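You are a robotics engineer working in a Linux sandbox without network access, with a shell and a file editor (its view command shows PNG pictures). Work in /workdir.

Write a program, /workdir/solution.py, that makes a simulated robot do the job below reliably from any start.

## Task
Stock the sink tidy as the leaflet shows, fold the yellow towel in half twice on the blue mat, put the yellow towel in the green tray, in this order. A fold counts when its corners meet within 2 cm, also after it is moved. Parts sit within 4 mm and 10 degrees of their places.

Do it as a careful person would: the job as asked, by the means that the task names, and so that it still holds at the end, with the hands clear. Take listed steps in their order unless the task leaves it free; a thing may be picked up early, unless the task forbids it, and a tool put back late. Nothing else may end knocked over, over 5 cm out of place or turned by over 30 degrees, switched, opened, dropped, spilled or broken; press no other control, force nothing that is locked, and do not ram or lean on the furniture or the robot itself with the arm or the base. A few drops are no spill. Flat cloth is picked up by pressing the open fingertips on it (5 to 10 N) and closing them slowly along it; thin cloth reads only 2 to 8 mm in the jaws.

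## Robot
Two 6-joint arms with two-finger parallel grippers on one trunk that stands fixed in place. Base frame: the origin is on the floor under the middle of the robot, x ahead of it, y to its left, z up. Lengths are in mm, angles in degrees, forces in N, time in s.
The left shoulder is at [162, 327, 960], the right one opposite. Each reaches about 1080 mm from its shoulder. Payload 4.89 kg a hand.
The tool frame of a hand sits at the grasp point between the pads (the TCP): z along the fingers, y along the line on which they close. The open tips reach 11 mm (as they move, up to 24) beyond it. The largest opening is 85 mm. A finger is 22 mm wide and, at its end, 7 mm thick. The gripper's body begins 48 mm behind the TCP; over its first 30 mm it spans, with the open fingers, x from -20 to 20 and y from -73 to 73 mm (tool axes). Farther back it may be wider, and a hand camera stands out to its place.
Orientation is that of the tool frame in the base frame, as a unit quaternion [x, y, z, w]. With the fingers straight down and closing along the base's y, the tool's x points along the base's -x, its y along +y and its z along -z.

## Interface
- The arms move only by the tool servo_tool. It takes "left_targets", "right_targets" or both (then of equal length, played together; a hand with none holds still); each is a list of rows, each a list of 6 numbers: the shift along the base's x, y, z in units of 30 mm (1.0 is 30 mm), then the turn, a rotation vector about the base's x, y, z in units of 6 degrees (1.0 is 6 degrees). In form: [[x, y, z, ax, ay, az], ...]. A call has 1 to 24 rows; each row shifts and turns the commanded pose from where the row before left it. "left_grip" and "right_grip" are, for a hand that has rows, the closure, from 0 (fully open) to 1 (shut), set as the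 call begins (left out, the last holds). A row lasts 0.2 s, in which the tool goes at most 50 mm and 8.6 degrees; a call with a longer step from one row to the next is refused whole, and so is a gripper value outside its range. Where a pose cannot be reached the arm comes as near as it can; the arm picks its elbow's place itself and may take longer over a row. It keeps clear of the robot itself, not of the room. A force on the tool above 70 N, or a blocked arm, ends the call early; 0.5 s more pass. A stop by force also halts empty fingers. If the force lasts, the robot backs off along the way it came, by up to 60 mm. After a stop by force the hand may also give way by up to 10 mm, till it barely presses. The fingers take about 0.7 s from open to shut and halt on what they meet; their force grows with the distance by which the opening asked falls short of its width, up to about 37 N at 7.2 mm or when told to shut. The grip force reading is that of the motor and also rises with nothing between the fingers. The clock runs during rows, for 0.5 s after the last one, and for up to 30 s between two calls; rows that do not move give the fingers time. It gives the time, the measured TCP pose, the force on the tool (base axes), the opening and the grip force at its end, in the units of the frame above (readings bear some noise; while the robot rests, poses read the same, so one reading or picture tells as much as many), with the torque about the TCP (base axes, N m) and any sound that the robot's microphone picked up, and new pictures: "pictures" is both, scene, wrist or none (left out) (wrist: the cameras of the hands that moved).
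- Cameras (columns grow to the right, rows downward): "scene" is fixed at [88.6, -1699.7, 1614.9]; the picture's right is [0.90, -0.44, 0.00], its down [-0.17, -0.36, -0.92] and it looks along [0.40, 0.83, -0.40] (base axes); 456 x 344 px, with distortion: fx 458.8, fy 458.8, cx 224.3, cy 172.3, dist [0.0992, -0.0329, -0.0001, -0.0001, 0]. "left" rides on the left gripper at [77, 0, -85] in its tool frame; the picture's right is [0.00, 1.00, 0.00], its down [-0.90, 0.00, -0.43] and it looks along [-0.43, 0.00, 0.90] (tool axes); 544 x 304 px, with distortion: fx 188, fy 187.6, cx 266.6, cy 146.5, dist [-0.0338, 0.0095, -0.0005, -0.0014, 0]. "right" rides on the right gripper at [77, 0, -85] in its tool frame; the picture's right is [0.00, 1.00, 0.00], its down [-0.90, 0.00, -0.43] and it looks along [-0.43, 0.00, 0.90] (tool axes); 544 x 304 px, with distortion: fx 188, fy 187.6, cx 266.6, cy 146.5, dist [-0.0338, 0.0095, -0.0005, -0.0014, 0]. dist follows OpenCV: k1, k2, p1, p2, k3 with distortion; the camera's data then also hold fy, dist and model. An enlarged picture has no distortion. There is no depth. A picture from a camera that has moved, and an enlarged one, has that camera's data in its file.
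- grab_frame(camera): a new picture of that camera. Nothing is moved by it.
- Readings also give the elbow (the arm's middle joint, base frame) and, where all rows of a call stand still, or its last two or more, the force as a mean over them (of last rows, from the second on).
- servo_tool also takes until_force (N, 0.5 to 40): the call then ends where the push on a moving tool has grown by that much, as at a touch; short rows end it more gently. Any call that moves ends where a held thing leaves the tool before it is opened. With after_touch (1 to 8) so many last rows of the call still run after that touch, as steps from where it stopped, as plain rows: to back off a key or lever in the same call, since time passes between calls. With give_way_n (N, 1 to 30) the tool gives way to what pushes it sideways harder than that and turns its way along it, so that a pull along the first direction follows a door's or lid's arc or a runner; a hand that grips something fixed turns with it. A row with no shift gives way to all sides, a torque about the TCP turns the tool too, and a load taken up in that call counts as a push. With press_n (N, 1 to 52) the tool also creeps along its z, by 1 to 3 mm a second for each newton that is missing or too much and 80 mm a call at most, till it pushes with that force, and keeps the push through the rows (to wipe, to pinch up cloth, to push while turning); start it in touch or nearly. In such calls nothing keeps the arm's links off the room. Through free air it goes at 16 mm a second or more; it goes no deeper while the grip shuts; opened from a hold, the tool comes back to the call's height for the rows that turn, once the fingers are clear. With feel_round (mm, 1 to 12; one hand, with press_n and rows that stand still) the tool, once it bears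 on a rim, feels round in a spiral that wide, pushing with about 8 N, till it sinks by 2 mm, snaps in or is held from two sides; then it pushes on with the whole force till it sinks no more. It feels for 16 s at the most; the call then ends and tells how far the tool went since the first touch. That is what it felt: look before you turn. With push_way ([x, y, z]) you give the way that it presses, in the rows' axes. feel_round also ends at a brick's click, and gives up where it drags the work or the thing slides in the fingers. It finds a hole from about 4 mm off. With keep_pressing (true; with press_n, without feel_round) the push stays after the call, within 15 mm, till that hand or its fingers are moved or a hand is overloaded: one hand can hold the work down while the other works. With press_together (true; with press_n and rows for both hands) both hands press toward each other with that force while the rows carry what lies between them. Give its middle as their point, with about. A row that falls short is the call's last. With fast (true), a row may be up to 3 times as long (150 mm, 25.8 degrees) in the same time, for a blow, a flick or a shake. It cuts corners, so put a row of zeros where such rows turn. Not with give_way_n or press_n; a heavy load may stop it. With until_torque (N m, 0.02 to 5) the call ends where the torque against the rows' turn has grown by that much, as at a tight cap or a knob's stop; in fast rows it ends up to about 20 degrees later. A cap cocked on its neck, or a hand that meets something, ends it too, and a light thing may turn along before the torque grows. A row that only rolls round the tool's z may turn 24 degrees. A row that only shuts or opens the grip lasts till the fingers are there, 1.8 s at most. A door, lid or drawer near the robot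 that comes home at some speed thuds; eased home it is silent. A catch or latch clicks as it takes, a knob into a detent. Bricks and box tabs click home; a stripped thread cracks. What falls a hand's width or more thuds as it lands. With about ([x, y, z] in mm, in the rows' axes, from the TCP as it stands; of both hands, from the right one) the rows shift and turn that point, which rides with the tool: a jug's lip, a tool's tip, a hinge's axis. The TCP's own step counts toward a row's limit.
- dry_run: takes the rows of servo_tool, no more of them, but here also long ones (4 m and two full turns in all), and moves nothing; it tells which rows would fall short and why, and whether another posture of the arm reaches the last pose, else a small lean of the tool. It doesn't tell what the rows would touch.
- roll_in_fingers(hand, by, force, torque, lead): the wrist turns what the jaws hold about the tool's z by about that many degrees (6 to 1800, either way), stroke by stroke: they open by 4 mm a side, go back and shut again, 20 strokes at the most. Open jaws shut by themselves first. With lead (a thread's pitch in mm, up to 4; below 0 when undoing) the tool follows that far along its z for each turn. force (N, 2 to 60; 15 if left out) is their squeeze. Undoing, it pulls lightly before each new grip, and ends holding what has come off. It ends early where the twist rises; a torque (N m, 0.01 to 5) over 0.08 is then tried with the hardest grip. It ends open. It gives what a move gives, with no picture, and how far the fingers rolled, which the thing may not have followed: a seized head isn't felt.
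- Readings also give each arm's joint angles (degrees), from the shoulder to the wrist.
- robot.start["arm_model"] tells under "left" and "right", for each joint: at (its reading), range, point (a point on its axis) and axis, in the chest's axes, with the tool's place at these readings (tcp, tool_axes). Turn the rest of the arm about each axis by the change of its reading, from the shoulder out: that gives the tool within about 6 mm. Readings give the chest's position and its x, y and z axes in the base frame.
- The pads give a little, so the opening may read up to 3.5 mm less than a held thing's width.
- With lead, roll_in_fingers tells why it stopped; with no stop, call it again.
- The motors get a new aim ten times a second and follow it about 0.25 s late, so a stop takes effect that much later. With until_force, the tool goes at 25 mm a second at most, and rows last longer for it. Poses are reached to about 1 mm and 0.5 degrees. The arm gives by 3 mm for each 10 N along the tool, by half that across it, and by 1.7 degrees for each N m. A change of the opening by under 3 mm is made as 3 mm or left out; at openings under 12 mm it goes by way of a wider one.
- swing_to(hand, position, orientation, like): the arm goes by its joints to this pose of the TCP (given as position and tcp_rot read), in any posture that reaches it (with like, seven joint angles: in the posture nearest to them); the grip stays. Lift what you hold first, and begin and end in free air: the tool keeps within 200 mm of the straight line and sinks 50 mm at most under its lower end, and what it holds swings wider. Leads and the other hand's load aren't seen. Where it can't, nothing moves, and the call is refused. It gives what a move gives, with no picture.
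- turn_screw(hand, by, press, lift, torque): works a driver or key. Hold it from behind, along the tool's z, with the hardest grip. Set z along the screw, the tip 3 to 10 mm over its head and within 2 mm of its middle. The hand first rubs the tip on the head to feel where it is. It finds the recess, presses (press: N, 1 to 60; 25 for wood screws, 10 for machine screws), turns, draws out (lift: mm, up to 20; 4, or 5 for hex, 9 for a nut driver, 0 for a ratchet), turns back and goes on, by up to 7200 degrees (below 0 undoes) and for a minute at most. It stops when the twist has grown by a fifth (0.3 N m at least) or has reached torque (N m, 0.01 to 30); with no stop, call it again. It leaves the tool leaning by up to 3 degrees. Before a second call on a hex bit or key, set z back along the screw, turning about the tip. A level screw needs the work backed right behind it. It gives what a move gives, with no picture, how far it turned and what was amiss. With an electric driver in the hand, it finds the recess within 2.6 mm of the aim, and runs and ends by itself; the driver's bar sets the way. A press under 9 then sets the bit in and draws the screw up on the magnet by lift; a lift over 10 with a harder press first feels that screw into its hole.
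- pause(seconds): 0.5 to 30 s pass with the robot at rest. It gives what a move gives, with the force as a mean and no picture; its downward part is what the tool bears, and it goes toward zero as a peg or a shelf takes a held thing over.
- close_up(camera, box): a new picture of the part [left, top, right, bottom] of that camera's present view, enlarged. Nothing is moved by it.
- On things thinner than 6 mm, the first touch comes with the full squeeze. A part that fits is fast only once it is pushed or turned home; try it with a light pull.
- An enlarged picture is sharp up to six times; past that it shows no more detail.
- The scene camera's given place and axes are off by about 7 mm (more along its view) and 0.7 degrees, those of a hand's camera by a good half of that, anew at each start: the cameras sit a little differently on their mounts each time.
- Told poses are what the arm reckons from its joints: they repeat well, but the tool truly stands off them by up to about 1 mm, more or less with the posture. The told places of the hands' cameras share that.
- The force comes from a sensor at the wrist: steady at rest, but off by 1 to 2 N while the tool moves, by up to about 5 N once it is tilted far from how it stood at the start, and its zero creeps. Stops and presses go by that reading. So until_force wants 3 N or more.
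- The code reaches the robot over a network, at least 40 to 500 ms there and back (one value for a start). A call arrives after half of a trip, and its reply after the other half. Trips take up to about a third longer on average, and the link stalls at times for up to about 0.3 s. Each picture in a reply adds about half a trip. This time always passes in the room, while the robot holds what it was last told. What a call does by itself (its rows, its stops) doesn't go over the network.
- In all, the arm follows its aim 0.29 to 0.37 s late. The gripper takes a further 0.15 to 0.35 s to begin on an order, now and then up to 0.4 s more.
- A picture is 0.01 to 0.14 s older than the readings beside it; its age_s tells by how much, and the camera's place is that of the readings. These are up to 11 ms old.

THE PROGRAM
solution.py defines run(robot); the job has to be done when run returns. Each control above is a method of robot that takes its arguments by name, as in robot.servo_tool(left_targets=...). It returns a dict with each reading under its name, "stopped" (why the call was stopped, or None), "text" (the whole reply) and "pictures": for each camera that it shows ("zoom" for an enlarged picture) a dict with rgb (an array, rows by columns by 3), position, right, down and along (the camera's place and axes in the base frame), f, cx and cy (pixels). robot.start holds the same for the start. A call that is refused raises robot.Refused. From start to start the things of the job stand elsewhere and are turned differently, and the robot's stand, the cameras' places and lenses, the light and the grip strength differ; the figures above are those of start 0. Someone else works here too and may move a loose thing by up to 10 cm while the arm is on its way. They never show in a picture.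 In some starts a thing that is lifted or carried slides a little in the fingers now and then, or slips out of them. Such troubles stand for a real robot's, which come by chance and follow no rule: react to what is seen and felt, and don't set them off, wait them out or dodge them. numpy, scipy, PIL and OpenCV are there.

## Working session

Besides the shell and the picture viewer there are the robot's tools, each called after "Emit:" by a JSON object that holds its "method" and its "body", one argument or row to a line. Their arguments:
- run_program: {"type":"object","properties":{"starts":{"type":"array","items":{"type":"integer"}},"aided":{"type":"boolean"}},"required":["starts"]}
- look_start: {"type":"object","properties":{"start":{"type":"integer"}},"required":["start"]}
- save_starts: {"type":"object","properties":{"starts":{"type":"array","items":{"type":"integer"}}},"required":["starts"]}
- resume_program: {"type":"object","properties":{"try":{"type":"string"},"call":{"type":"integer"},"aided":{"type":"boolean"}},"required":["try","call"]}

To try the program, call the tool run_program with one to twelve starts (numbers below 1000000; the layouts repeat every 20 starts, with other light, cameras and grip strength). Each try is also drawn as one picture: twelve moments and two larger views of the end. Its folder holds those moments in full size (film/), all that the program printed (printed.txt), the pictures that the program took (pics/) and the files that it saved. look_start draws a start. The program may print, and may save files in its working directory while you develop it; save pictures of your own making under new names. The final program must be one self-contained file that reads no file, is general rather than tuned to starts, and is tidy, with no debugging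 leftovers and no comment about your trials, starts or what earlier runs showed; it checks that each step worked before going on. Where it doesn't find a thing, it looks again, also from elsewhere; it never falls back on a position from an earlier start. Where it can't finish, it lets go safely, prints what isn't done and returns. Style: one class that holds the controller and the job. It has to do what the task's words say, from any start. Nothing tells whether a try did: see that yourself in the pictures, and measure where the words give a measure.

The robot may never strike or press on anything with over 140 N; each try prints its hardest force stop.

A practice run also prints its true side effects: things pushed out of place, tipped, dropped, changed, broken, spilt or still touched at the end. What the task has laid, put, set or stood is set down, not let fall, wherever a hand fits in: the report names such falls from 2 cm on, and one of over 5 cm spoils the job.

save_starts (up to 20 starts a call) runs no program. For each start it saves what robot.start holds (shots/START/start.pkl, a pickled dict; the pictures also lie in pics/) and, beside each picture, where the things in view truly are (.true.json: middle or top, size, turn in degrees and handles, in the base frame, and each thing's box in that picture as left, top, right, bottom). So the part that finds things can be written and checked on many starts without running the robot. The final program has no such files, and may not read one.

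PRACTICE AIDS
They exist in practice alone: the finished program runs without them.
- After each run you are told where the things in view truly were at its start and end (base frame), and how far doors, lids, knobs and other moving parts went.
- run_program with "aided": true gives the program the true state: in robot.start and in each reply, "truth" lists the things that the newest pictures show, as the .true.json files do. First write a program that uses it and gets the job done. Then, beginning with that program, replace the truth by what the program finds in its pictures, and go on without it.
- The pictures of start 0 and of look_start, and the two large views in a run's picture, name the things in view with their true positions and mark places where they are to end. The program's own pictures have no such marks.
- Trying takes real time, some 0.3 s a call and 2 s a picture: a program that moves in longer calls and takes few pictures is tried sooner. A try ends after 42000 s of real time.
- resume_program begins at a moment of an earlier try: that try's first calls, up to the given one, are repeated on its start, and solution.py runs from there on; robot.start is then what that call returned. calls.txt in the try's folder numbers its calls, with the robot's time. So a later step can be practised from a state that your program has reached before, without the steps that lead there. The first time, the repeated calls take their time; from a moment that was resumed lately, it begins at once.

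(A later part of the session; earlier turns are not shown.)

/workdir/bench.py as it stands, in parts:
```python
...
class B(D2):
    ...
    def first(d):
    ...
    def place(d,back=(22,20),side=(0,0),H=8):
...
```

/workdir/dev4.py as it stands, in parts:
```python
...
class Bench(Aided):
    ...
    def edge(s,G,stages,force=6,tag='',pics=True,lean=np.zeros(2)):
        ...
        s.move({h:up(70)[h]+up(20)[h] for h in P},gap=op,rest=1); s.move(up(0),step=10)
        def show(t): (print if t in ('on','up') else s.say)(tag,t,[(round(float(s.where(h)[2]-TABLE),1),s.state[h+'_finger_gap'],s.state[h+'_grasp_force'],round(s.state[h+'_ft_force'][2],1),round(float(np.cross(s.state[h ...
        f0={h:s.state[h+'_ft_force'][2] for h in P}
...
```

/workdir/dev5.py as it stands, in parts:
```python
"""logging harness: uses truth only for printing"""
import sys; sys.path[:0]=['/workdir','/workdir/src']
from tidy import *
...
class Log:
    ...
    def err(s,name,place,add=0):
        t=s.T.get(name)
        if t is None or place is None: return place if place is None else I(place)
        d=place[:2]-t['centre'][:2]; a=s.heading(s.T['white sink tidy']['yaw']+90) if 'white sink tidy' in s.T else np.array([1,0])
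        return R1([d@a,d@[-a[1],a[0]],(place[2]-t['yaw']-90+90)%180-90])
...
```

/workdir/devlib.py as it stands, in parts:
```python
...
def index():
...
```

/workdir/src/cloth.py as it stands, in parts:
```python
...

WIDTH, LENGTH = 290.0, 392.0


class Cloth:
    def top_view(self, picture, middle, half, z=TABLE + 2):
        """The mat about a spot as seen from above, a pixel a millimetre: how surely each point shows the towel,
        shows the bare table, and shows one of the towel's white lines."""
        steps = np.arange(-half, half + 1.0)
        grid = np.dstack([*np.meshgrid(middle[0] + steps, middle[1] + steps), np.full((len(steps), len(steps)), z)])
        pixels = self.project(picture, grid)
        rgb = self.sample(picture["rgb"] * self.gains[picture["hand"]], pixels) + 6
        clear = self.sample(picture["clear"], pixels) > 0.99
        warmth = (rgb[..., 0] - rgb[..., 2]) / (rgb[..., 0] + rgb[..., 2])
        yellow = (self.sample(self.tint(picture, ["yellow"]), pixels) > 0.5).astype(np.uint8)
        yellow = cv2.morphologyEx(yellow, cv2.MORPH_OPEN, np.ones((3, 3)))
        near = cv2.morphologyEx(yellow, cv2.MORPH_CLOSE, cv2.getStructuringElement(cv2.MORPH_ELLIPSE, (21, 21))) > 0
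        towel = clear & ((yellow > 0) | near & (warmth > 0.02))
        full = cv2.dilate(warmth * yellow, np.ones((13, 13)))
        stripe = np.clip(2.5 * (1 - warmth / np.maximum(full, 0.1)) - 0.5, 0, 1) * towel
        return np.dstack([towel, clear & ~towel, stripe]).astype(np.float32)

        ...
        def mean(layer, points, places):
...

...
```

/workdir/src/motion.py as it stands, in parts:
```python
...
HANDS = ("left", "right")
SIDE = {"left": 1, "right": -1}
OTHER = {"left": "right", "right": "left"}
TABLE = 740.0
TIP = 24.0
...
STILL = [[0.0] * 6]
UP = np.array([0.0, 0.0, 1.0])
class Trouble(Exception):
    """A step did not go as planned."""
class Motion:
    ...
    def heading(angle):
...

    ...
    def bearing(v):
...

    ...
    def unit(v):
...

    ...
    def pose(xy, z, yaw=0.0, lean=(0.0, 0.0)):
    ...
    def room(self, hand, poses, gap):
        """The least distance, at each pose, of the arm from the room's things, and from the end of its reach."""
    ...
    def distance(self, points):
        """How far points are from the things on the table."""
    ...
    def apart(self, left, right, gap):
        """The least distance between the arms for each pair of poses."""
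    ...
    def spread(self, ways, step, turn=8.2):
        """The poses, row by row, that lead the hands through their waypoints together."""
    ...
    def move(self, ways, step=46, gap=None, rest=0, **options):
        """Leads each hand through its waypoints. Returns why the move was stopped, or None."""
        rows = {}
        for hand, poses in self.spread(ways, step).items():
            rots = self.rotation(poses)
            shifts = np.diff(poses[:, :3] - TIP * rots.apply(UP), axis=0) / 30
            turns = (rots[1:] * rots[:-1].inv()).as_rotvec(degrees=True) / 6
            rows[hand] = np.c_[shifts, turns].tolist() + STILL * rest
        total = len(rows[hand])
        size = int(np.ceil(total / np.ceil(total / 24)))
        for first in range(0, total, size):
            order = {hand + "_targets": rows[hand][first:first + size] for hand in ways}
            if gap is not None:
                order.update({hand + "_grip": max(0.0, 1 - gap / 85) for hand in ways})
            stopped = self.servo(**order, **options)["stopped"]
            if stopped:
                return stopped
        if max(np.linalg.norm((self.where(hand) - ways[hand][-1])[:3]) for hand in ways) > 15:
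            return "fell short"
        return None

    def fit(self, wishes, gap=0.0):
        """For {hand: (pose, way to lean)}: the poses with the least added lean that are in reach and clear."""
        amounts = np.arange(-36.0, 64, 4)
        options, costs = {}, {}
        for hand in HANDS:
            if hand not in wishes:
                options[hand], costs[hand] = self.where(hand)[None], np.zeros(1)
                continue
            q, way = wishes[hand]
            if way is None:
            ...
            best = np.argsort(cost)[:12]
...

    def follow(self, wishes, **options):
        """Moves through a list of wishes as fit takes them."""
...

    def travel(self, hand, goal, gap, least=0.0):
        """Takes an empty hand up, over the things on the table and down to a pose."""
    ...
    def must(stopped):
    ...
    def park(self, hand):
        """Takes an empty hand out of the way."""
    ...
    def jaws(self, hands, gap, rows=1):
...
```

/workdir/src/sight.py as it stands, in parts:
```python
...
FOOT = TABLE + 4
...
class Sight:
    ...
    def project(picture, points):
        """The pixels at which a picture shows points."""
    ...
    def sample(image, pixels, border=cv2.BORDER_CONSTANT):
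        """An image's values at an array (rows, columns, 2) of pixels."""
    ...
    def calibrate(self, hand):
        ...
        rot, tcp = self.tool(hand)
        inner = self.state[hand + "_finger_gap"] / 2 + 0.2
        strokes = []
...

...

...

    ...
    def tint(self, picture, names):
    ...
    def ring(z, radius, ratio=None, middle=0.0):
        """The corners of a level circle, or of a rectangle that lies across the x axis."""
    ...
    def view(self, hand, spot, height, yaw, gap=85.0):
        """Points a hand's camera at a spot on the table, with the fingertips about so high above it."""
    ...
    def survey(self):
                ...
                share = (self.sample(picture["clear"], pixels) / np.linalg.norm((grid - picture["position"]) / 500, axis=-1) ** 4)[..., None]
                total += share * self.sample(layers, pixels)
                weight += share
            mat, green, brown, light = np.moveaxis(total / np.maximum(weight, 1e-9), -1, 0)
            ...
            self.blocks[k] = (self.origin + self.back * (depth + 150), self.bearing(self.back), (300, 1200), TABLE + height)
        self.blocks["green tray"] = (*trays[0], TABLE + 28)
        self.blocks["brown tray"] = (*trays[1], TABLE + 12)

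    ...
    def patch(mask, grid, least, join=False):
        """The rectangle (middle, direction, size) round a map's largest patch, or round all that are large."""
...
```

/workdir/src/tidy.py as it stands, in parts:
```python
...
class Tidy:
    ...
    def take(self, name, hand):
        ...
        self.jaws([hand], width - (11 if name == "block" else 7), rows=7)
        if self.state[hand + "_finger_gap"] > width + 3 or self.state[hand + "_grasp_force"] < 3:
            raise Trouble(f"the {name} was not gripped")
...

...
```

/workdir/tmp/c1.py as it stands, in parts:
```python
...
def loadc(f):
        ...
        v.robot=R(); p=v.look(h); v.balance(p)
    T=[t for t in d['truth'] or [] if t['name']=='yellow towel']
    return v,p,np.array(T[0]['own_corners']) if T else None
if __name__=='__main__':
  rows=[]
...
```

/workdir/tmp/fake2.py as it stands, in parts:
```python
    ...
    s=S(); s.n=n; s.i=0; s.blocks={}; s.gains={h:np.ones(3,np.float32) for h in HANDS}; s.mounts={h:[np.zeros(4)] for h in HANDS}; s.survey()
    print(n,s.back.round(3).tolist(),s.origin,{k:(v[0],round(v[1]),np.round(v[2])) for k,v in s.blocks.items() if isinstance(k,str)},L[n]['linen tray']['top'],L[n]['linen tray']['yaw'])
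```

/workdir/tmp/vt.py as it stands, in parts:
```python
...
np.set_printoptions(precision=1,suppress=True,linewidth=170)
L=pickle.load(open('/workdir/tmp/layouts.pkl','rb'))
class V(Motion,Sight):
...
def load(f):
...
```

View /workdir/tmp/m.png

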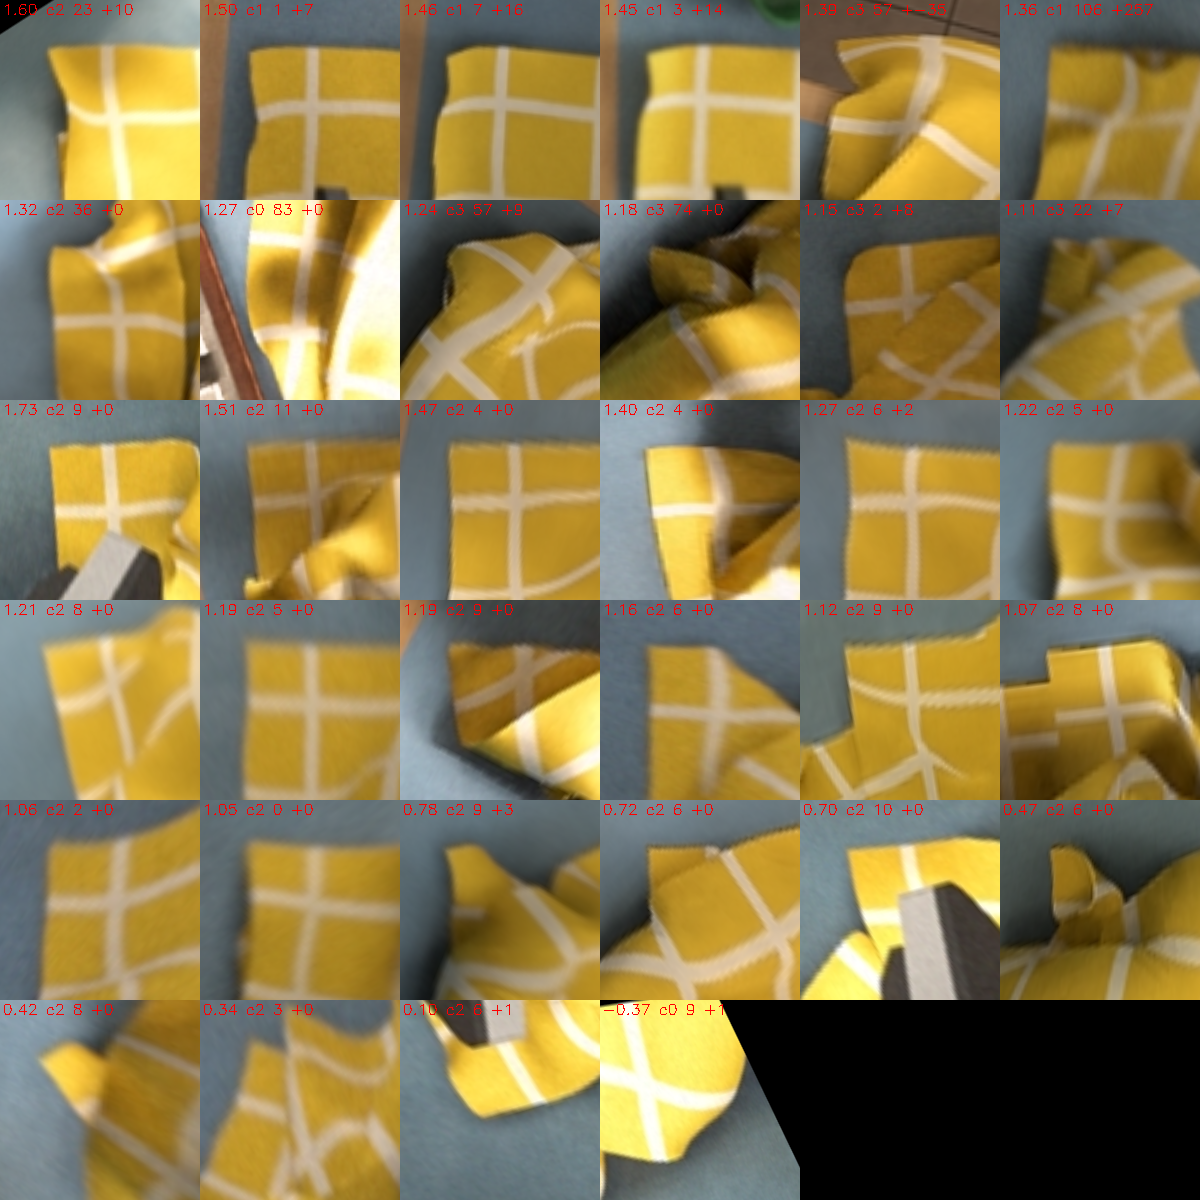

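```bash
cd /workdir && python - <<'E'
s=open('src/motion.py').read()
i=s.index('    def fit('); j=s.index('    def follow(')
s=s[:i]+'''    def options(self, hand, q, way=None, gap=0.0, flip=False):
        """The best poses, with their costs, that lean a pose along `way` or turn it by half turns till it is in
        reach and clear."""
        if way is None:
            way = self.unit(q[:2] - [60, 420 * SIDE[hand]])
        lean, turn = (a.ravel() for a in np.meshgrid(np.arange(-36.0, 64, 4), np.arange(-360, 361, 180) if flip else 0))
        poses = q + np.c_[np.zeros((len(lean), 3)), turn, np.outer(lean, way)]
        free, slack = self.room(hand, poses, gap)
        cost = np.abs(lean) + 4 * np.maximum(0, 22 - slack) + 4 * np.maximum(0, 14 - free)
        cost += flip * (np.abs(poses[:, 3]) + np.abs(poses[:, 3] - self.where(hand)[3])) / 30
        best = np.argsort(cost)[:12 + 12 * flip]
        return poses[best], cost[best]

    def fit(self, wishes, gap=0.0, flip=False):
        """For {hand: (pose, way to lean)}: the best poses that also keep the arms apart."""
        (left, first), (right, second) = (self.options(hand, *wishes[hand], gap, flip) if hand in wishes else
                                          (self.where(hand)[None], np.zeros(1)) for hand in HANDS)
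        i, j = np.indices((len(left), len(right))).reshape(2, -1)
        k = np.argmin(first[i] + second[j] + 4 * np.maximum(0, 20 - self.apart(left[i], right[j], gap)))
        return {hand: q for hand, q in zip(HANDS, (left[i[k]], right[j[k]])) if hand in wishes}

'''+s[j:]
open('src/motion.py','w').write(s)

s=open('src/sight.py').read()
s=s.replace('''                total += share * self.sample(layers, pixels)
''','''                seen = self.sample(layers, pixels)
                seen[..., 1] = np.minimum(seen[..., 1], self.sample(layers, self.project(picture, grid + 26 * UP))[..., 1])
                total += share * seen
''')
open('src/sight.py','w').write(s)

s=open('src/cloth.py').read()
s=s.replace('''WIDTH, LENGTH = 290.0, 392.0
''','''WIDTH, LENGTH = 290.0, 392.0
# Ways to pinch up cloth, stage by stage: the opening, and how far the hand rolls onto its outer finger.
PLAIN = ((40, 0), (0, 0))
CORNER = ((36, 2.5), (20, 4), (0, 8))
HEM = ((36, 5.5), (21, 8), (0, 14))
STACK = ((56, 5), (32, 8), (0, 12))
''')
s=s.replace('''        steps = np.arange(-half, half + 1.0)
        grid = np.dstack([*np.meshgrid(middle[0] + steps, middle[1] + steps), np.full((len(steps), len(steps)), z)])
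        pixels = self.project(picture, grid)
''','''        pixels = self.project(picture, self.grid(middle, half, z))
''')
s=s.replace('''class Cloth:
''','''class Cloth:
    @staticmethod
    def grid(middle, half, z):
        x, y = np.meshgrid(*(np.arange(-half, half + 1.0) + value for value in middle))
        return np.dstack([x, y, 0 * x + z])

''')
s+='''
    def look_down(self, hand, middle, reach):
        return self.look(hand, self.ring(TABLE, reach) + [*middle, 0])

    def find_outline(self, hand, middle, height, z=TABLE + 2):
        """The points of the towel's outline, as seen from above a spot."""
        self.park(OTHER[hand])
        self.view(hand, middle, height, self.near_turn(self.bearing(self.aside), 0, 180))
        towel = self.top_view(self.look_down(hand, middle, 0.9 * height), middle, height, z)[..., 0]
        contours = cv2.findContours(towel.astype(np.uint8), cv2.RETR_EXTERNAL, cv2.CHAIN_APPROX_NONE)[0]
        if not contours:
            raise Trouble("the towel is not where it was laid")
        return max(contours, key=cv2.contourArea)[:, 0] + middle - height

    def find_tray(self, hand):
        """Sights the green tray from above."""
        middle = self.blocks["green tray"][0]
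        self.view(hand, middle, 280, self.near_turn(self.bearing(self.aside), 0, 180))
        picture = self.look(hand)
        filled = self.tint(picture, ["green", "moss"])
        green = np.min([self.sample(filled, self.project(picture, self.grid(middle, 300, TABLE + z))) for z in (10, 28)], 0)
        box = self.patch(green > 0.5, self.grid(middle, 300, 0), 20000)
        if box is None:
            raise Trouble("the green tray was not found")
        self.blocks["green tray"] = (*box, TABLE + 28)

    @staticmethod
    def near_turn(angle, near, period=360):
        return near + (angle - near + period / 2) % period - period / 2

    def spot(self, depth, across=0.0):
        """A point of the mat: so far behind its front edge, and so far to the left of the free lane's middle."""
        return self.origin + depth * self.back + (self.lane + across) * self.aside

    def find_lane(self):
        """Chooses the strip of the mat to work on: clear of the trays, and near both arms."""
        self.lane, lanes = 0.0, np.arange(-330, 331, 5.0)
        strip = np.array([[*self.spot(depth, across), 0] for depth in range(0, 301, 25) for across in np.linspace(-145, 145, 7)])
        strips = strip + lanes[:, None, None] * np.r_[self.aside, 0]
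        away = np.linalg.norm(strips.mean(1)[:, :2] - (600, -80), axis=1)
        self.lane = lanes[np.argmin(away / 5 - np.minimum(self.distance(strips).min(1), 30))]

    def over(self, depth, across, height, yaw):
        return self.pose(self.spot(depth, across), TABLE + height, yaw), None

    def pinch_poses(self, grips, stages, flip):
        opening, roll = stages[0]
        wishes = {hand: (self.pose(point + inward * opening / 2, TABLE + 1, yaw, inward * roll), self.heading(yaw))
                  for hand, (point, inward, yaw) in grips.items()}
        poses = self.fit(wishes, opening, flip)
        for hand, q in poses.items():
            pitch = q[4:] @ wishes[hand][1]
            q[:3] += np.r_[wishes[hand][1] * np.clip(pitch / 1.5, -8, 8), 11 * abs(np.sin(np.radians(pitch)))]
        return poses

    def pinch(self, grips, stages, flip=True):
        """Pinches up cloth for {hand: (where the outer finger sets down, the way to the inner one, yaw)}. At an edge
        the outer finger pushes the layers up against the inner one. Returns whether each hand holds cloth."""
        poses = self.pinch_poses(grips, stages, flip)
        opening, roll = stages[0]
        for hand, q in poses.items():
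            self.travel(hand, q + [0, 0, 50, 0, 0, 0], opening, TABLE + 80)
        free = {hand: self.state[hand + "_ft_force"][2] for hand in grips}
        self.must(self.move({hand: [q + [0, 0, 16, 0, 0, 0], q + [0, 0, 8, 0, 0, 0], q] for hand, q in poses.items()}, step=18))
        for _ in range(3):
            self.servo(press_n=6, **{hand + "_targets": STILL * 3 for hand in grips})
            if all(self.state[hand + "_ft_force"][2] - free[hand] > 3.3 for hand in grips):
                break
        for gap, lean in stages[1:]:
            count = max(2, int((opening - gap) / 4)) if lean else 2
            shift = (opening - gap) / 2 * (gap > 0) - TIP * np.radians(lean - roll)
            order = {}
            for hand, (_, (x, y), _) in grips.items():
                row = np.r_[np.array([x, y, 0]) * shift / 30, np.array([y, -x, 0]) * (lean - roll) / 6] / count
                order.update({hand + "_targets": [row.tolist()] * count, hand + "_grip": 1 - gap / 85})
            self.servo(press_n=6, **order)
            opening, roll = gap, lean
        self.move({hand: [self.where(hand) + [0, 0, 4, 0, 0, 0]] for hand in grips}, gap=0, rest=2)
        return self.holds(grips)

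    def holds(self, hands):
        return all(self.state[hand + "_finger_gap"] > 0.6 for hand in hands)

    def let_go(self, hands, opening=26, way=(0, 0)):
        self.jaws(hands, opening, rows=2)
        self.move({hand: [self.where(hand) + [*np.multiply(way, k), z, 0, 0, 0] for k, z in ((5, 28), (15, 90))] for hand in hands}, step=22)

    def take_corner(self, hand, corner, edge, least, yaw=None):
        """Pinches a corner, with the fingers closing along its edge 2 or 3. Returns whether it is held."""
        def grip():
            inward = (corner[2] + corner[3]) / 2 + (45 if edge == 3 else -45)
            point = corner[:2] + 12 * self.heading(corner[5 - edge]) - 4 * self.heading(inward)
            return {hand: (point, self.heading(inward), self.near_turn(inward + 90, yaw or 0, 180))}

        hover = self.pinch_poses(grip(), CORNER, yaw is None)[hand] + [0, 0, 90, 0, 0, 0]
        self.travel(hand, hover, CORNER[0][0])
        close = [place for score, place in self.find_corners(self.look_down(hand, corner[:2], 75), corner[:2], 90)
                 if score > least and np.linalg.norm(place[:2] - corner[:2]) < 30 and abs(self.near_turn(place[2] - corner[2], 0)) < 35]
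        if not close:
            return False
        corner, yaw = close[0], hover[3]
        if self.pinch(grip(), CORNER, flip=False):
            return True
        self.let_go([hand], 36)
        return False

    def take_first(self, hand, final):
        """Pinches the best corner of the lying towel, so that the edge in the jaws' line points to the mat's front
        once the hand's yaw is `final`."""
        middle = self.spot(200)
        self.park(OTHER[hand])
        self.view(hand, middle, 300, self.near_turn(self.bearing(self.aside), 0, 180))
        self.calibrate(hand)
        corners = self.find_corners(self.look_down(hand, middle, 280), middle, 290)
        for score, corner in corners[:3]:
            azimuth = self.bearing(corner[:2] - [60, 420 * SIDE[hand]]) + 8 * SIDE[hand]
            yaw = self.near_turn(final + corner[3] - self.bearing(-self.back), azimuth)
            if abs(yaw - azimuth) < 165 and self.take_corner(hand, corner, 3, score - 0.6, yaw):
                return
        raise Trouble("no corner of the towel could be taken")

    def take_second(self, far, near, final):
        """Trails the towel from its held corner, turned differently each time, till the other corner of the long
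        edge lies free. Takes that, and pulls the edge taut. Returns the span and the yaw of the second hand."""
        watch = self.near_turn(self.bearing(self.aside), 0, 180)
        aside = self.over(-90, 220, 260, watch)
        self.follow([{far: (self.where(far) + [0, 0, 80, 0, 0, 0], None)}])
        for turn in (130, 160, 100, 145, 115, 175, 85, 130, 160, 100):
            yaw = final - turn
            self.follow([{far: self.over(170, 0, 380, (yaw + self.where(far)[3]) / 2), near: aside},
                         {far: self.over(55, 0, 495, yaw), near: aside}], rest=4)
            if not self.holds([far]):
                raise Trouble("the towel slipped out of the fingers")
            self.follow([{far: self.over(depth, 0, height, yaw), near: aside} for depth, height in ((55, 440), (90, 395), (165, 320))]
                        + [{far: self.over(275, 0, 230, yaw), near: self.over(60, -20, 200, watch)}], step=34, rest=1)
            for score, corner in self.find_corners(self.look_down(near, self.spot(90), 150), self.spot(90), 170)[:2]:
                slant = np.abs(self.near_turn(corner[2:] - self.bearing(self.where(far)[:2] - corner[:2]), 0))
                if score > 1 and slant.min() < 40 and self.take_corner(near, corner, 2 + slant.argmin(), 1.15):
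                    second = self.near_turn(self.bearing(self.aside), self.where(near)[3], 180)
                    span = self.stretch({far: final, near: second}, far)
                    if abs(span - 335) < 25:
                        return span, second
                    self.jaws([near], 36, rows=2)
                    break
        raise Trouble("the second corner of the towel was not found")

    def stretch(self, yaws, far):
        """Lifts the edge between the hands and parts them till it is taut. Returns how far apart they are."""
        near = OTHER[far]
        self.follow([{near: (self.where(near) + [0, 0, 70, 0, 0, 0], None)} | {far: (self.where(far), None)},
                     {far: self.over(DEPTH, 0, 330, yaws[far]), near: self.over(DEPTH - 280, 0, 330, yaws[near])}], step=36, rest=2)
        self.move({near: [self.where(near) - [*self.back * 100, 0, 0, 0, 0]]}, step=4.4, until_force=4)
        return np.linalg.norm((self.where(far) - self.where(near))[:2]) * self.holds(HANDS)

    def lay(self, ends, way, length):
        """Lays down cloth that hangs so far from the hands: they move along `way` to their poses `ends`, so that it
        trails flat behind them."""
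        path = ((0, length + 55), (0, length + 25), (3, length + 8), (0.2 * length, 0.93 * length + 2),
                (0.62 * length, 0.58 * length + 3), (length + 5, 26), (length + 16, 12))
        wishes = [{hand: (q + [*way * (ahead - path[-1][0]), height, 0, 0, 0], None) for hand, q in ends.items()} for ahead, height in path]
        self.must(self.follow(wishes[:1], step=30, rest=2))
        self.must(self.follow(wishes[1:], step=12 + length / 14))
        held = self.holds(ends)
        self.let_go(ends, way=way)
        if not held:
            raise Trouble("the towel slipped out of the fingers")

    def spread_out(self):
        """Lays the towel flat with its long edges towards the back; its near end hangs over the table's edge."""
        far = "left" if self.back[1] > 0.5 else "right"
        near = OTHER[far]
        final = self.near_turn(self.bearing(self.aside), 85 - 20 * SIDE[far], 180)
        self.take_first(far, final)
        span, second = self.take_second(far, near, final)
        self.lay({far: self.over(DEPTH, 12 - WIDTH / 2, 0, final)[0], near: self.over(DEPTH - span + 6, 12 - WIDTH / 2, 0, second)[0]},
                 -self.aside, WIDTH - 10)

    def tips(self, outline):
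        """The outline's corners by their sides: {(1 for back or -1 for front, 1 for left or -1 for right): point}."""
        return {(i, j): outline[np.argmax(outline @ (i * self.back + j * self.aside))] for i in (1, -1) for j in (1, -1)}

    @staticmethod
    def nearest(outline, point):
        return outline[np.argsort(np.linalg.norm(outline - point, axis=1))[:9]].mean(0)

    @staticmethod
    def assign(first, second):
        """The hands for two points: the left one takes what lies to the left or nearer."""
        return HANDS if (first - second) @ [-1, 1] > 0 else HANDS[::-1]

    def plain_grip(self, middle, way):
        return middle - way * PLAIN[0][0] / 2, way, self.bearing(way) - 90

    def lift_and_lay(self, middle, way, length):
        """Lifts the crease that the hands hold and lays it down with its middle at a spot."""
        now = {hand: self.where(hand) for hand in HANDS}
        shift = middle - (now["left"] + now["right"])[:2] / 2
        self.must(self.move({hand: [q + [0, 0, 70, 0, 0, 0]] for hand, q in now.items()}, step=18))
        self.must(self.follow([{hand: (q + [0, 0, length + 55, 0, 0, 0], None) for hand, q in now.items()}], step=28))
        self.lay({hand: self.pose(q[:2] + shift, TABLE, q[3], q[4:]) for hand, q in now.items()}, way, length)

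    def fold_once(self):
        """Pinches up the middles of the long edges, and lays both halves down one on the other."""
        outline = self.find_outline("right", self.spot(130), 260)
        tips = self.tips(outline)
        across = self.unit(tips[1, 1] - tips[1, -1])
        along = np.array([across[1], -across[0]])
        middles = []
        for side in (1, -1):
            edge = self.nearest(outline, tips[1, side] - along * LENGTH / 2)
            middles.append(tips[1, side] + self.unit(edge - tips[1, side]) * LENGTH / 2 - side * 11 * across)
        across = self.unit(middles[0] - middles[1])
        along = np.array([across[1], -across[0]])
        if not self.pinch({hand: self.plain_grip(point, along) for hand, point in zip(self.assign(*middles), middles)}, PLAIN):
            raise Trouble("the towel's long edges were not both gripped")
        self.lift_and_lay(self.spot(LENGTH / 2 + 20), along, LENGTH / 2 - 20)

    def plan_carry(self):
        """The side towards which to make the second fold, the hand that then carries the towel, and the bearing of
        the folded towel's diagonal in the tray."""
        middle, angle = self.blocks["green tray"][:2]
        plans = []
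        for side in (1, -1):
            for hand in HANDS:
                for turn in (0, 180):
                    diagonal = self.near_turn(angle, self.bearing(self.back), 180) + 36.5 * side + turn
                    poses = [self.pose(middle + self.heading(diagonal) * ahead, TABLE + z, diagonal - 90) for ahead, z in ((115, 230), (-105, 22))]
                    cost = sum(self.options(hand, q, flip=True)[1][0] for q in poses)
                    plans.append((cost + turn / 12 - 5 * side, side, hand, diagonal))
        return min(plans)[1:]

    def fold_twice(self, side):
        """Pinches up the middles of the open edge and of the crease, and lays the halves down towards a side."""
        outline = self.find_outline("right", self.spot(140), 260)
        tips = self.tips(outline)
        hem, crease = (self.nearest(outline, (tips[i, 1] + tips[i, -1]) / 2) for i in (-1, 1))
        along = self.unit(crease - hem)
        way = side * np.array([-along[1], along[0]])
        front, rear = self.assign(hem, crease)
        self.park(rear)
        if not (self.pinch({front: (hem - 4 * along - 18 * way, along, self.bearing(along) - 90)}, HEM)
                and self.pinch({rear: self.plain_grip(crease - 11 * along, way)}, PLAIN)):
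            raise Trouble("the folded towel's edges were not both gripped")
        self.lift_and_lay(self.spot(140, 50 * side), way, WIDTH / 2 - 15)

    def put_in_tray(self, side, hand, diagonal):
        """Pinches the four corners together and lays the hanging towel into the green tray."""
        self.park(OTHER[hand])
        self.find_tray(hand)
        middle, angle = self.blocks["green tray"][:2]
        way = self.heading(self.near_turn(angle + 36.5 * side, diagonal, 180))
        outline = self.find_outline(hand, self.spot(140), 220)
        inward = self.unit(4 * self.back + 3 * side * self.aside)
        corner = outline[np.argmin(outline @ inward)]
        turn = self.near_turn(self.bearing(way) - self.bearing(inward), 0)
        yaw = self.near_turn(self.bearing(inward) - 90, -turn / 2, 180)
        if not self.pinch({hand: (corner - 3 * inward, inward, yaw)}, STACK, flip=False):
            raise Trouble("the towel's corners were not gripped")
        start = self.where(hand)[:2]
        self.must(self.follow([{hand: (self.pose(start + inward * ahead, TABLE + z, yaw), None)}
                               for ahead, z in ((10, 55), (45, 150), (110, 275))], step=26))
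        self.lay({hand: self.pose(middle - way * 105, FOOT + 4, yaw + turn)}, -way, 205)

    def fold_towel(self):
        self.find_lane()
        self.spread_out()
        self.fold_once()
        side, hand, diagonal = self.plan_carry()
        self.fold_twice(side)
        self.put_in_tray(side, hand, diagonal)
        self.find_outline(hand, self.blocks["green tray"][0], 250, FOOT + 4)
'''
s=s.replace("WIDTH, LENGTH = 290.0, 392.0\n","WIDTH, LENGTH = 290.0, 392.0\nDEPTH = 265.0\n")
open('src/cloth.py','w').write(s)
E
cat > tmp/fake3.py <<'E'
# kinematic check of the cloth pipeline
import sys; sys.path[:0]=['/workdir','/workdir/src']
from cloth import *
import pickle
LAY=pickle.load(open('/workdir/tmp/layouts.pkl','rb'))
I=lambda a: np.round(a).astype(int).tolist()
class F(Motion,Sight,Cloth):
    def __init__(s,n,var=0):
        L=s.L=LAY[n]; s.var=var; short=n in(3,6,18); t=L['white sink tidy']; c=np.array(t['centre'][:2]); side=-s.heading(t['yaw']); g=L['linen tray']
        s.C=np.array(L['yellow towel']['own_corners'])
        s.back=np.array([0,1.]) if short else np.array([1.,0]); s.aside=np.array([-s.back[1],s.back[0]]); s.origin=np.array([715,-230.]) if short else np.array([620,L['yellow towel']['centre'][1]+13])
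        s.blocks={'brown tray':(c+side*50,t['yaw'],(190,330),752),'tidy':(c,t['yaw'],(64,282),812),'bottle':(c+s.heading(t['yaw']+90)*110,t['yaw'],(46,46),880),'green tray':(np.array(g['top'][:2]),g['yaw']+90,(272,207),768)}
        for k,(d,h) in enumerate(((425,60),(450,120),(480,190),(510,270))): s.blocks[k]=(s.origin+s.back*(d+150),s.bearing(s.back),(300,1200),TABLE+h)
        s.Q={h:s.pose((430,470*SIDE[h]),1090) for h in HANDS}; s.state={h+k:v for h in HANDS for k,v in (('_finger_gap',2),('_grasp_force',30),('_ft_force',[0,0,0]))}; s.bad=[]; s.t=0; s.nc=0; s.no=0; s.all=[]
    def where(s,h): return s.Q[h].copy()
    def servo(s,**k):
        s.t+=0.8+0.2*max(len(v) for v in k.values() if isinstance(v,list))
        for h in HANDS:
            if h+'_targets' in k:
                r=np.sum(k[h+'_targets'],0); s.Q[h]=s.Q[h]+[*(r[:3]*30+TIP*np.radians(6)*np.array([-r[4],r[3],0])),0,-r[4]*6,r[3]*6]
                s.state[h+'_ft_force']=[0,0,6*('press_n' in k)]
        return {'stopped':None}
    def move(s,ways,step=46,gap=None,rest=0,until_force=None):
        if until_force: ways={h:[s.Q[h]+(w[0]-s.Q[h])*.55] for h,w in ways.items()}
        P=s.spread(ways,step); n=len(next(iter(P.values()))); g=gap if gap is not None else 30; s.t+=0.2*(n+rest)+0.6
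        w=[(h[0],I([x.min() for x in s.room(h,P[h],g)])) for h in P]; ap=s.apart(*[P[h] if h in P else np.repeat(s.where(h)[None],n,0) for h in HANDS],g).min()
        f=sys._getframe(1); who=[]
        while f.f_code.co_name!='fold_towel': who.append(f.f_code.co_name); f=f.f_back
        rec=('/'.join(who[::-1][-3:]),{h[0]:I(ways[h][-1]) for h in ways},w,round(ap)); s.all.append(rec)
        if min(min(x[1]) for x in w)<3 or ap<5: s.bad.append(rec)
        for h in ways: s.Q[h]=np.array(ways[h][-1]); s.state[h+'_ft_force']=[0,0,0]
    def look(s,*a,**k): return None
    def calibrate(s,h): pass
    def find_corners(s,p,m,half):
        s.nc+=1; b=s.bearing(s.back)
        if s.nc<3: return [(1.7,np.r_[s.C[1,:2],b+165,b+256])]
        if s.nc<5: return []
        d,a,f=[(90,-70,15),(130,-60,-90),(70,60,-20),(120,50,-100)][s.var]
        return [(1.6,np.r_[s.spot(d,a),b+f,b+f+88])]
    def top_view(s,p,m,half,z=0):
        s.no+=1; G=s.grid(m,half,0)[...,:2]-s.spot(0); n,e=G@s.back,G@s.aside
        lo,hi,w=[(-20,DEPTH+30,145),(40,236,145),(40,236,72),(-999,999,999)][s.no-1]
        return ((n>lo)&(n<hi)&(abs(e)<w))[...,None]*1.0
    def find_tray(s,hand): s.view(hand,s.blocks['green tray'][0],280,s.near_turn(s.bearing(s.aside),0,180))
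if __name__=='__main__':
  for a in sys.argv[1:]:
    n,var=map(int,(a+':0').split(':')[:2]); d=F(n,var); d.fold_towel()
    strip=np.array([[*d.spot(x,y),0] for x in range(0,301,25) for y in (-145,145)])
    print(a,'lane',I(d.spot(140)),'free',round(d.distance(strip).min()),'t',round(d.t),d.plan_carry())
    for b in (d.all if a.endswith(':') else d.bad): print('    ',*b)
E
python tmp/fake3.py 0 1 2 3 4 5 6 7 8 9 10 11 12 13 14 15 16 17 18 19
```

```text
0 lane [760, -125] free 32 t 207 (1, 'right', 58.5)
     take_second/take_corner/travel {'l': [721, -180, 831, -76, 2, 1]} [('l', [144, 30])] -34
     take_second/stretch/follow {'l': [605, -125, 1070, -90, 0, 0], 'r': [885, -125, 1070, 90, 11, 4]} [('l', [54, 42]), ('r', [201, 24])] 4
     fold_once/pinch/travel {'l': [718, 8, 791, -90, 0, 0]} [('l', [47, 43])] -22
     fold_once/pinch/travel {'r': [718, -258, 791, -90, 0, 0]} [('r', [106, 101])] -8
     put_in_tray/park/travel {'l': [430, 470, 1090, 0, 0, 0]} [('l', [140, 88])] -20
     put_in_tray/lay/follow {'r': [779, -547, 760, -32, 0, 0]} [('r', [-1, 26])] 460
     put_in_tray/lay/let_go {'r': [771, -559, 850, -32, 0, 0]} [('r', [-1, 185])] 470
1 lane [760, -114] free 33 t 207 (1, 'right', 51.5)
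     take_second/take_corner/travel {'l': [721, -169, 831, -76, 2, 1]} [('l', [144, 11])] -45
     take_second/stretch/follow {'l': [605, -114, 1070, -90, 0, 0], 'r': [885, -114, 1070, 90, 15, 6]} [('l', [54, 50]), ('r', [201, 30])] -5
     fold_once/pinch/travel {'l': [718, 19, 791, -90, 0, 0]} [('l', [49, 48])] -22
     fold_once/pinch/travel {'r': [718, -247, 791, -90, 0, 0]} [('r', [106, 97])] -8
     put_in_tray/park/travel {'l': [430, 470, 1090, 0, 0, 0]} [('l', [139, 95])] -19
     put_in_tray/lay/follow {'r': [741, -540, 760, -38, 0, 0]} [('r', [-1, 42])] 460
     put_in_tray/lay/let_go {'r': [731, -552, 850, -38, 0, 0]} [('r', [-1, 225])] 471
2 lane [760, -109] free 34 t 206 (1, 'right', 30.5)
     take_second/take_corner/travel {'l': [721, -164, 831, -76, 2, 1]} [('l', [144, 14])] -45
     take_second/stretch/follow {'l': [605, -109, 1070, -90, 0, 0], 'r': [885, -109, 1070, 90, 15, 6]} [('l', [54, 53]), ('r', [201, 29])] -4
     fold_once/pinch/travel {'l': [718, 24, 791, -90, 0, 0]} [('l', [73, 51])] -22
     fold_once/pinch/travel {'r': [718, -242, 791, -90, 0, 0]} [('r', [63, 95])] -8
     put_in_tray/park/travel {'l': [430, 470, 1090, 0, 0, 0]} [('l', [148, 97])] -18
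     put_in_tray/lay/follow {'r': [708, -472, 760, -60, 0, 0]} [('r', [-1, 23])] 460
     put_in_tray/lay/let_go {'r': [695, -480, 850, -60, 0, 0]} [('r', [-1, 271])] 467
3 lane [665, -90] free 33 t 191 (-1, 'right', 79.5)
     fold_once/pinch/travel {'l': [532, -132, 791, 0, 0, 0]} [('l', [46, 87])] -80
     fold_once/pinch/travel {'r': [798, -132, 791, 0, 0, 0]} [('r', [106, 71])] -8
     put_in_tray/lay/follow {'r': [1042, 132, 1008, -10, 52, 29]} [('r', [129, -24])] 374
     put_in_tray/lay/follow {'r': [1002, -85, 760, -10, 23, 8]} [('r', [-7, -24])] 396
     put_in_tray/lay/let_go {'r': [999, -100, 850, -10, 23, 8]} [('r', [-7, 27])] 436
4 lane [760, -170] free 31 t 208 (1, 'right', 36.5)
     take_second/take_corner/travel {'l': [722, -228, 832, -76, 3, -3]} [('l', [145, 12])] -5
     find_outline/park/travel {'l': [430, 470, 1090, 0, 0, 0]} [('l', [157, 23])] -7
     fold_once/pinch/travel {'l': [718, -37, 791, -90, 0, 0]} [('l', [45, 22])] -22
     fold_once/pinch/travel {'r': [718, -303, 791, -90, 0, 0]} [('r', [106, 117])] -8
     lift_and_lay/lay/let_go {'l': [851, -37, 842, -90, 0, 0], 'r': [851, -303, 842, -90, 0, 0]} [('l', [32, 0]), ('r', [67, 113])] 124
     find_outline/park/travel {'l': [430, 470, 1090, 0, 0, 0]} [('l', [61, 0])] 124
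     put_in_tray/park/travel {'l': [430, 470, 1090, 0, 0, 0]} [('l', [130, 61])] -23
     put_in_tray/lay/follow {'r': [770, -584, 760, -54, 0, 0]} [('r', [-1, 29])] 464
     put_in_tray/lay/let_go {'r': [758, -593, 850, -54, 0, 0]} [('r', [-1, 191])] 473
5 lane [760, -209] free 31 t 209 (1, 'right', 12.5)
     take_second/take_corner/travel {'l': [723, -272, 833, -76, 5, -11]} [('l', [133, 11])] -1
     find_outline/park/travel {'l': [430, 470, 1090, 0, 0, 0]} [('l', [156, 11])] -16
     fold_once/pinch/travel {'l': [718, -76, 791, -90, 0, 0]} [('l', [45, 97])] -8
     fold_once/pinch/travel {'r': [718, -342, 791, -90, 0, 0]} [('r', [49, 129])] -8
     lift_and_lay/lay/let_go {'l': [851, -76, 842, -90, 3, -2], 'r': [851, -342, 842, -90, 0, 0]} [('l', [29, -1]), ('r', [61, 118])] 129
     find_outline/park/travel {'l': [430, 470, 1090, 0, 0, 0]} [('l', [68, -1])] 129
     put_in_tray/park/travel {'l': [430, 470, 1090, 0, 0, 0]} [('l', [132, 36])] -25
     put_in_tray/lay/follow {'r': [716, -559, 760, -78, 0, 0]} [('r', [-1, 28])] 466
     put_in_tray/lay/let_go {'r': [702, -562, 850, -78, 0, 0]} [('r', [-1, 252])] 473
6 lane [670, -90] free 33 t 191 (1, 'right', 123.5)
     fold_once/pinch/travel {'l': [537, -132, 791, 0, 0, 0]} [('l', [49, 84])] -81
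     fold_once/pinch/travel {'r': [803, -132, 791, 0, 0, 0]} [('r', [56, 66])] -8
     put_in_tray/lay/follow {'r': [1024, -134, 760, 34, 23, 7]} [('r', [-5, 21])] 394
     put_in_tray/lay/let_go {'r': [1032, -146, 850, 34, 23, 7]} [('r', [-5, 11])] 446
7 lane [760, -119] free 31 t 208 (1, 'right', 57.5)
     take_second/take_corner/travel {'l': [721, -174, 831, -76, 2, 1]} [('l', [144, 34])] -34
     take_second/stretch/follow {'l': [605, -119, 1070, -90, 0, 0], 'r': [885, -119, 1070, 90, 11, 4]} [('l', [54, 47]), ('r', [200, 22])] 4
     fold_once/pinch/travel {'l': [718, 14, 791, -90, 0, 0]} [('l', [54, 46])] -22
     fold_once/pinch/travel {'r': [718, -252, 791, -90, 0, 0]} [('r', [106, 99])] -8
     put_in_tray/park/travel {'l': [430, 470, 1090, 0, 0, 0]} [('l', [135, 92])] -19
     put_in_tray/lay/follow {'r': [866, -523, 760, -32, 0, 0]} [('r', [-1, 26])] 459
     put_in_tray/lay/let_go {'r': [858, -535, 850, -32, 0, 0]} [('r', [-1, 105])] 467
8 lane [760, -124] free 33 t 208 (1, 'right', 59.5)
     take_second/take_corner/travel {'l': [721, -179, 831, -76, 2, 1]} [('l', [144, 30])] -34
     take_second/stretch/follow {'l': [605, -124, 1070, -90, 0, 0], 'r': [885, -124, 1070, 90, 11, 4]} [('l', [54, 43]), ('r', [200, 23])] 4
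     fold_once/pinch/travel {'l': [718, 9, 791, -90, 0, 0]} [('l', [46, 44])] -22
     fold_once/pinch/travel {'r': [718, -257, 791, -90, 0, 0]} [('r', [106, 101])] -8
     put_in_tray/park/travel {'l': [430, 470, 1090, 0, 0, 0]} [('l', [130, 89])] -20
     put_in_tray/lay/follow {'r': [748, -643, 760, -30, 0, 0]} [('r', [-1, 60])] 465
     put_in_tray/lay/let_go {'r': [740, -656, 850, -30, 0, 0]} [('r', [-1, 190])] 479
9 lane [760, -80] free 52 t 207 (1, 'right', 38.5)
     take_second/take_corner/travel {'l': [721, -135, 831, -76, 2, 1]} [('l', [144, 33])] -65
     take_corner/pinch/travel {'l': [721, -135, 791, -76, 2, 1]} [('l', [104, 59])] 4
     take_second/stretch/follow {'l': [605, -80, 1070, -90, 0, 0], 'r': [885, -80, 1070, 90, 15, 6]} [('l', [54, 73]), ('r', [202, 29])] -11
     fold_once/pinch/travel {'l': [718, 53, 791, -90, 0, 0]} [('l', [67, 63])] -22
     fold_once/pinch/travel {'r': [718, -213, 791, -90, 0, 0]} [('r', [106, 83])] -8
     put_in_tray/park/travel {'l': [430, 470, 1090, 0, 0, 0]} [('l', [143, 114])] -16
     put_in_tray/lay/follow {'r': [732, -550, 760, -52, 0, 0]} [('r', [-1, 30])] 463
     put_in_tray/lay/let_go {'r': [720, -560, 850, -52, 0, 0]} [('r', [-1, 234])] 472
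10 lane [760, -164] free 32 t 208 (1, 'right', 31.5)
     take_second/take_corner/travel {'l': [722, -222, 832, -76, 3, -3]} [('l', [145, 10])] -17
     find_outline/park/travel {'l': [430, 470, 1090, 0, 0, 0]} [('l', [157, 27])] -5
     fold_once/pinch/travel {'l': [718, -31, 791, -90, 0, 0]} [('l', [46, 25])] -22
     fold_once/pinch/travel {'r': [718, -297, 791, -90, 0, 0]} [('r', [106, 115])] -8
     put_in_tray/park/travel {'l': [430, 470, 1090, 0, 0, 0]} [('l', [133, 65])] -23
     put_in_tray/lay/follow {'r': [678, -636, 760, -58, 0, 0]} [('r', [-1, 48])] 467
     put_in_tray/lay/let_go {'r': [666, -644, 850, -58, 0, 0]} [('r', [-1, 263])] 482
11 lane [760, -120] free 17 t 206 (1, 'right', 21.5)
     take_second/take_corner/travel {'l': [721, -175, 831, -76, 2, 1]} [('l', [117, 33])] -34
     take_second/stretch/follow {'l': [605, -120, 1070, -90, 0, 0], 'r': [885, -120, 1070, 90, 11, 4]} [('l', [54, 46]), ('r', [201, 22])] 4
     fold_once/pinch/travel {'l': [718, 13, 791, -90, 0, 0]} [('l', [33, 46])] -22
     fold_once/pinch/travel {'r': [718, -253, 791, -90, 0, 0]} [('r', [39, 99])] -8
     put_in_tray/park/travel {'l': [430, 470, 1090, 0, 0, 0]} [('l', [121, 91])] -19
     put_in_tray/lay/follow {'r': [694, -454, 760, -68, 0, 0]} [('r', [-1, 22])] 461
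     put_in_tray/lay/let_go {'r': [680, -460, 850, -68, 0, 0]} [('r', [-1, 287])] 466
12 lane [760, -80] free 31 t 207 (1, 'right', 20.5)
     take_second/take_corner/travel {'l': [721, -135, 831, -76, 2, 1]} [('l', [144, 33])] -65
     take_corner/pinch/travel {'l': [721, -135, 791, -76, 2, 1]} [('l', [104, 59])] 4
     take_second/stretch/follow {'l': [605, -80, 1070, -90, 0, 0], 'r': [885, -80, 1070, 90, 15, 6]} [('l', [54, 73]), ('r', [202, 29])] -11
     fold_once/pinch/travel {'l': [718, 53, 791, -90, 0, 0]} [('l', [48, 63])] -22
     fold_once/pinch/travel {'r': [718, -213, 791, -90, 0, 0]} [('r', [75, 83])] -8
     put_in_tray/park/travel {'l': [430, 470, 1090, 0, 0, 0]} [('l', [130, 114])] -16
     put_in_tray/lay/follow {'r': [805, -436, 760, -70, 0, 0]} [('r', [-1, 24])] 462
     put_in_tray/lay/let_go {'r': [791, -441, 850, -70, 0, 0]} [('r', [-1, 179])] 464
13 lane [760, -105] free 26 t 205 (1, 'right', 15.5)
     take_second/take_corner/travel {'l': [721, -160, 831, -76, 2, 1]} [('l', [125, 17])] -45
     take_second/stretch/follow {'l': [605, -105, 1070, -90, 0, 0], 'r': [885, -105, 1070, 90, 15, 6]} [('l', [54, 56]), ('r', [195, 27])] -4
     fold_once/pinch/travel {'l': [718, 28, 791, -90, 0, 0]} [('l', [45, 52])] -22
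     fold_once/pinch/travel {'r': [718, -238, 791, -90, 0, 0]} [('r', [47, 93])] -8
     put_in_tray/park/travel {'l': [430, 470, 1090, 0, 0, 0]} [('l', [131, 100])] -18
     put_in_tray/lay/follow {'r': [700, -449, 760, -74, 0, 0]} [('r', [-1, 22])] 463
     put_in_tray/lay/let_go {'r': [685, -453, 850, -74, 0, 0]} [('r', [-1, 282])] 465
14 lane [760, -80] free 70 t 207 (1, 'right', 41.5)
     take_second/take_corner/travel {'l': [721, -135, 831, -76, 2, 1]} [('l', [144, 33])] -65
     take_corner/pinch/travel {'l': [721, -135, 791, -76, 2, 1]} [('l', [104, 59])] 4
     take_second/stretch/follow {'l': [605, -80, 1070, -90, 0, 0], 'r': [885, -80, 1070, 90, 15, 6]} [('l', [54, 73]), ('r', [202, 29])] -11
     fold_once/pinch/travel {'l': [718, 53, 791, -90, 0, 0]} [('l', [80, 63])] -22
     fold_once/pinch/travel {'r': [718, -213, 791, -90, 0, 0]} [('r', [95, 83])] -8
     put_in_tray/park/travel {'l': [430, 470, 1090, 0, 0, 0]} [('l', [148, 114])] -16
     put_in_tray/lay/follow {'r': [780, -475, 760, -48, 0, 0]} [('r', [-1, 26])] 458
     put_in_tray/lay/let_go {'r': [769, -485, 850, -48, 0, 0]} [('r', [-1, 198])] 466
15 lane [760, -4] free 7 t 206 (1, 'right', 12.5)
     take_second/take_corner/travel {'l': [721, -59, 831, -76, 2, 1]} [('l', [130, 78])] -71
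     take_corner/pinch/travel {'l': [721, -59, 791, -76, 2, 1]} [('l', [104, 107])] -10
     take_second/stretch/follow {'l': [605, -4, 1070, -90, 0, 0], 'r': [885, -4, 1070, 90, 21, 11]} [('l', [54, 128]), ('r', [183, 27])] -11
     fold_once/pinch/travel {'l': [718, 129, 791, -90, 0, 0]} [('l', [42, 92])] -22
     fold_once/pinch/travel {'r': [718, -137, 791, -90, 0, 0]} [('r', [60, 48])] -8
     put_in_tray/park/travel {'l': [430, 470, 1090, 0, 0, 0]} [('l', [132, 153])] -15
     put_in_tray/lay/follow {'r': [779, -327, 760, -78, 0, 0]} [('r', [-1, 22])] 455
     put_in_tray/lay/let_go {'r': [765, -330, 850, -78, 0, 0]} [('r', [-1, 199])] 454
16 lane [760, -229] free 34 t 208 (1, 'right', 39.5)
     find_outline/park/travel {'l': [430, 470, 1090, 0, 0, 0]} [('l', [146, 13])] -21
     fold_once/pinch/travel {'l': [718, -96, 791, -90, 0, 0]} [('l', [53, 85])] -8
     fold_once/pinch/travel {'r': [718, -362, 791, -90, 0, 0]} [('r', [68, 135])] -8
     put_in_tray/park/travel {'l': [430, 470, 1090, 0, 0, 0]} [('l', [139, 23])] -26
     put_in_tray/lay/follow {'r': [734, -597, 760, -50, 0, 0]} [('r', [-1, 29])] 464
     put_in_tray/lay/let_go {'r': [722, -606, 850, -50, 0, 0]} [('r', [-1, 221])] 475
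17 lane [760, -80] free 35 t 206 (1, 'right', 41.5)
     take_second/take_corner/travel {'l': [721, -135, 831, -76, 2, 1]} [('l', [144, 33])] -65
     take_corner/pinch/travel {'l': [721, -135, 791, -76, 2, 1]} [('l', [104, 59])] 4
     take_second/stretch/follow {'l': [605, -80, 1070, -90, 0, 0], 'r': [885, -80, 1070, 90, 15, 6]} [('l', [54, 73]), ('r', [202, 29])] -11
     fold_once/pinch/travel {'l': [718, 53, 791, -90, 0, 0]} [('l', [50, 63])] -22
     fold_once/pinch/travel {'r': [718, -213, 791, -90, 0, 0]} [('r', [78, 83])] -8
     put_in_tray/park/travel {'l': [430, 470, 1090, 0, 0, 0]} [('l', [134, 114])] -16
     put_in_tray/lay/follow {'r': [793, -455, 760, -48, 0, 0]} [('r', [-1, 21])] 457
     put_in_tray/lay/let_go {'r': [782, -465, 850, -48, 0, 0]} [('r', [-1, 186])] 465
18 lane [660, -90] free 31 t 191 (1, 'right', 113.5)
     fold_once/pinch/travel {'l': [527, -132, 791, 0, 0, 0]} [('l', [46, 89])] -80
     fold_once/pinch/travel {'r': [793, -132, 791, 0, 0, 0]} [('r', [97, 75])] -8
     put_in_tray/lay/follow {'r': [1067, -95, 760, 24, 42, 14]} [('r', [-8, 22])] 392
     put_in_tray/lay/let_go {'r': [1073, -109, 850, 24, 42, 14]} [('r', [-8, 23])] 444
19 lane [760, -80] free 67 t 207 (1, 'right', 43.5)
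     take_second/take_corner/travel {'l': [721, -135, 831, -76, 2, 1]} [('l', [144, 33])] -65
     take_corner/pinch/travel {'l': [721, -135, 791, -76, 2, 1]} [('l', [104, 59])] 4
     take_second/stretch/follow {'l': [605, -80, 1070, -90, 0, 0], 'r': [885, -80, 1070, 90, 15, 6]} [('l', [54, 73]), ('r', [202, 29])] -11
     fold_once/pinch/travel {'l': [718, 53, 791, -90, 0, 0]} [('l', [79, 63])] -22
     fold_once/pinch/travel {'r': [718, -213, 791, -90, 0, 0]} [('r', [97, 83])] -8
     put_in_tray/park/travel {'l': [430, 470, 1090, 0, 0, 0]} [('l', [148, 114])] -16
     put_in_tray/lay/follow {'r': [770, -478, 760, -46, 0, 0]} [('r', [-1, 21])] 458
     put_in_tray/lay/let_go {'r': [759, -489, 850, -46, 0, 0]} [('r', [-1, 207])] 466
```

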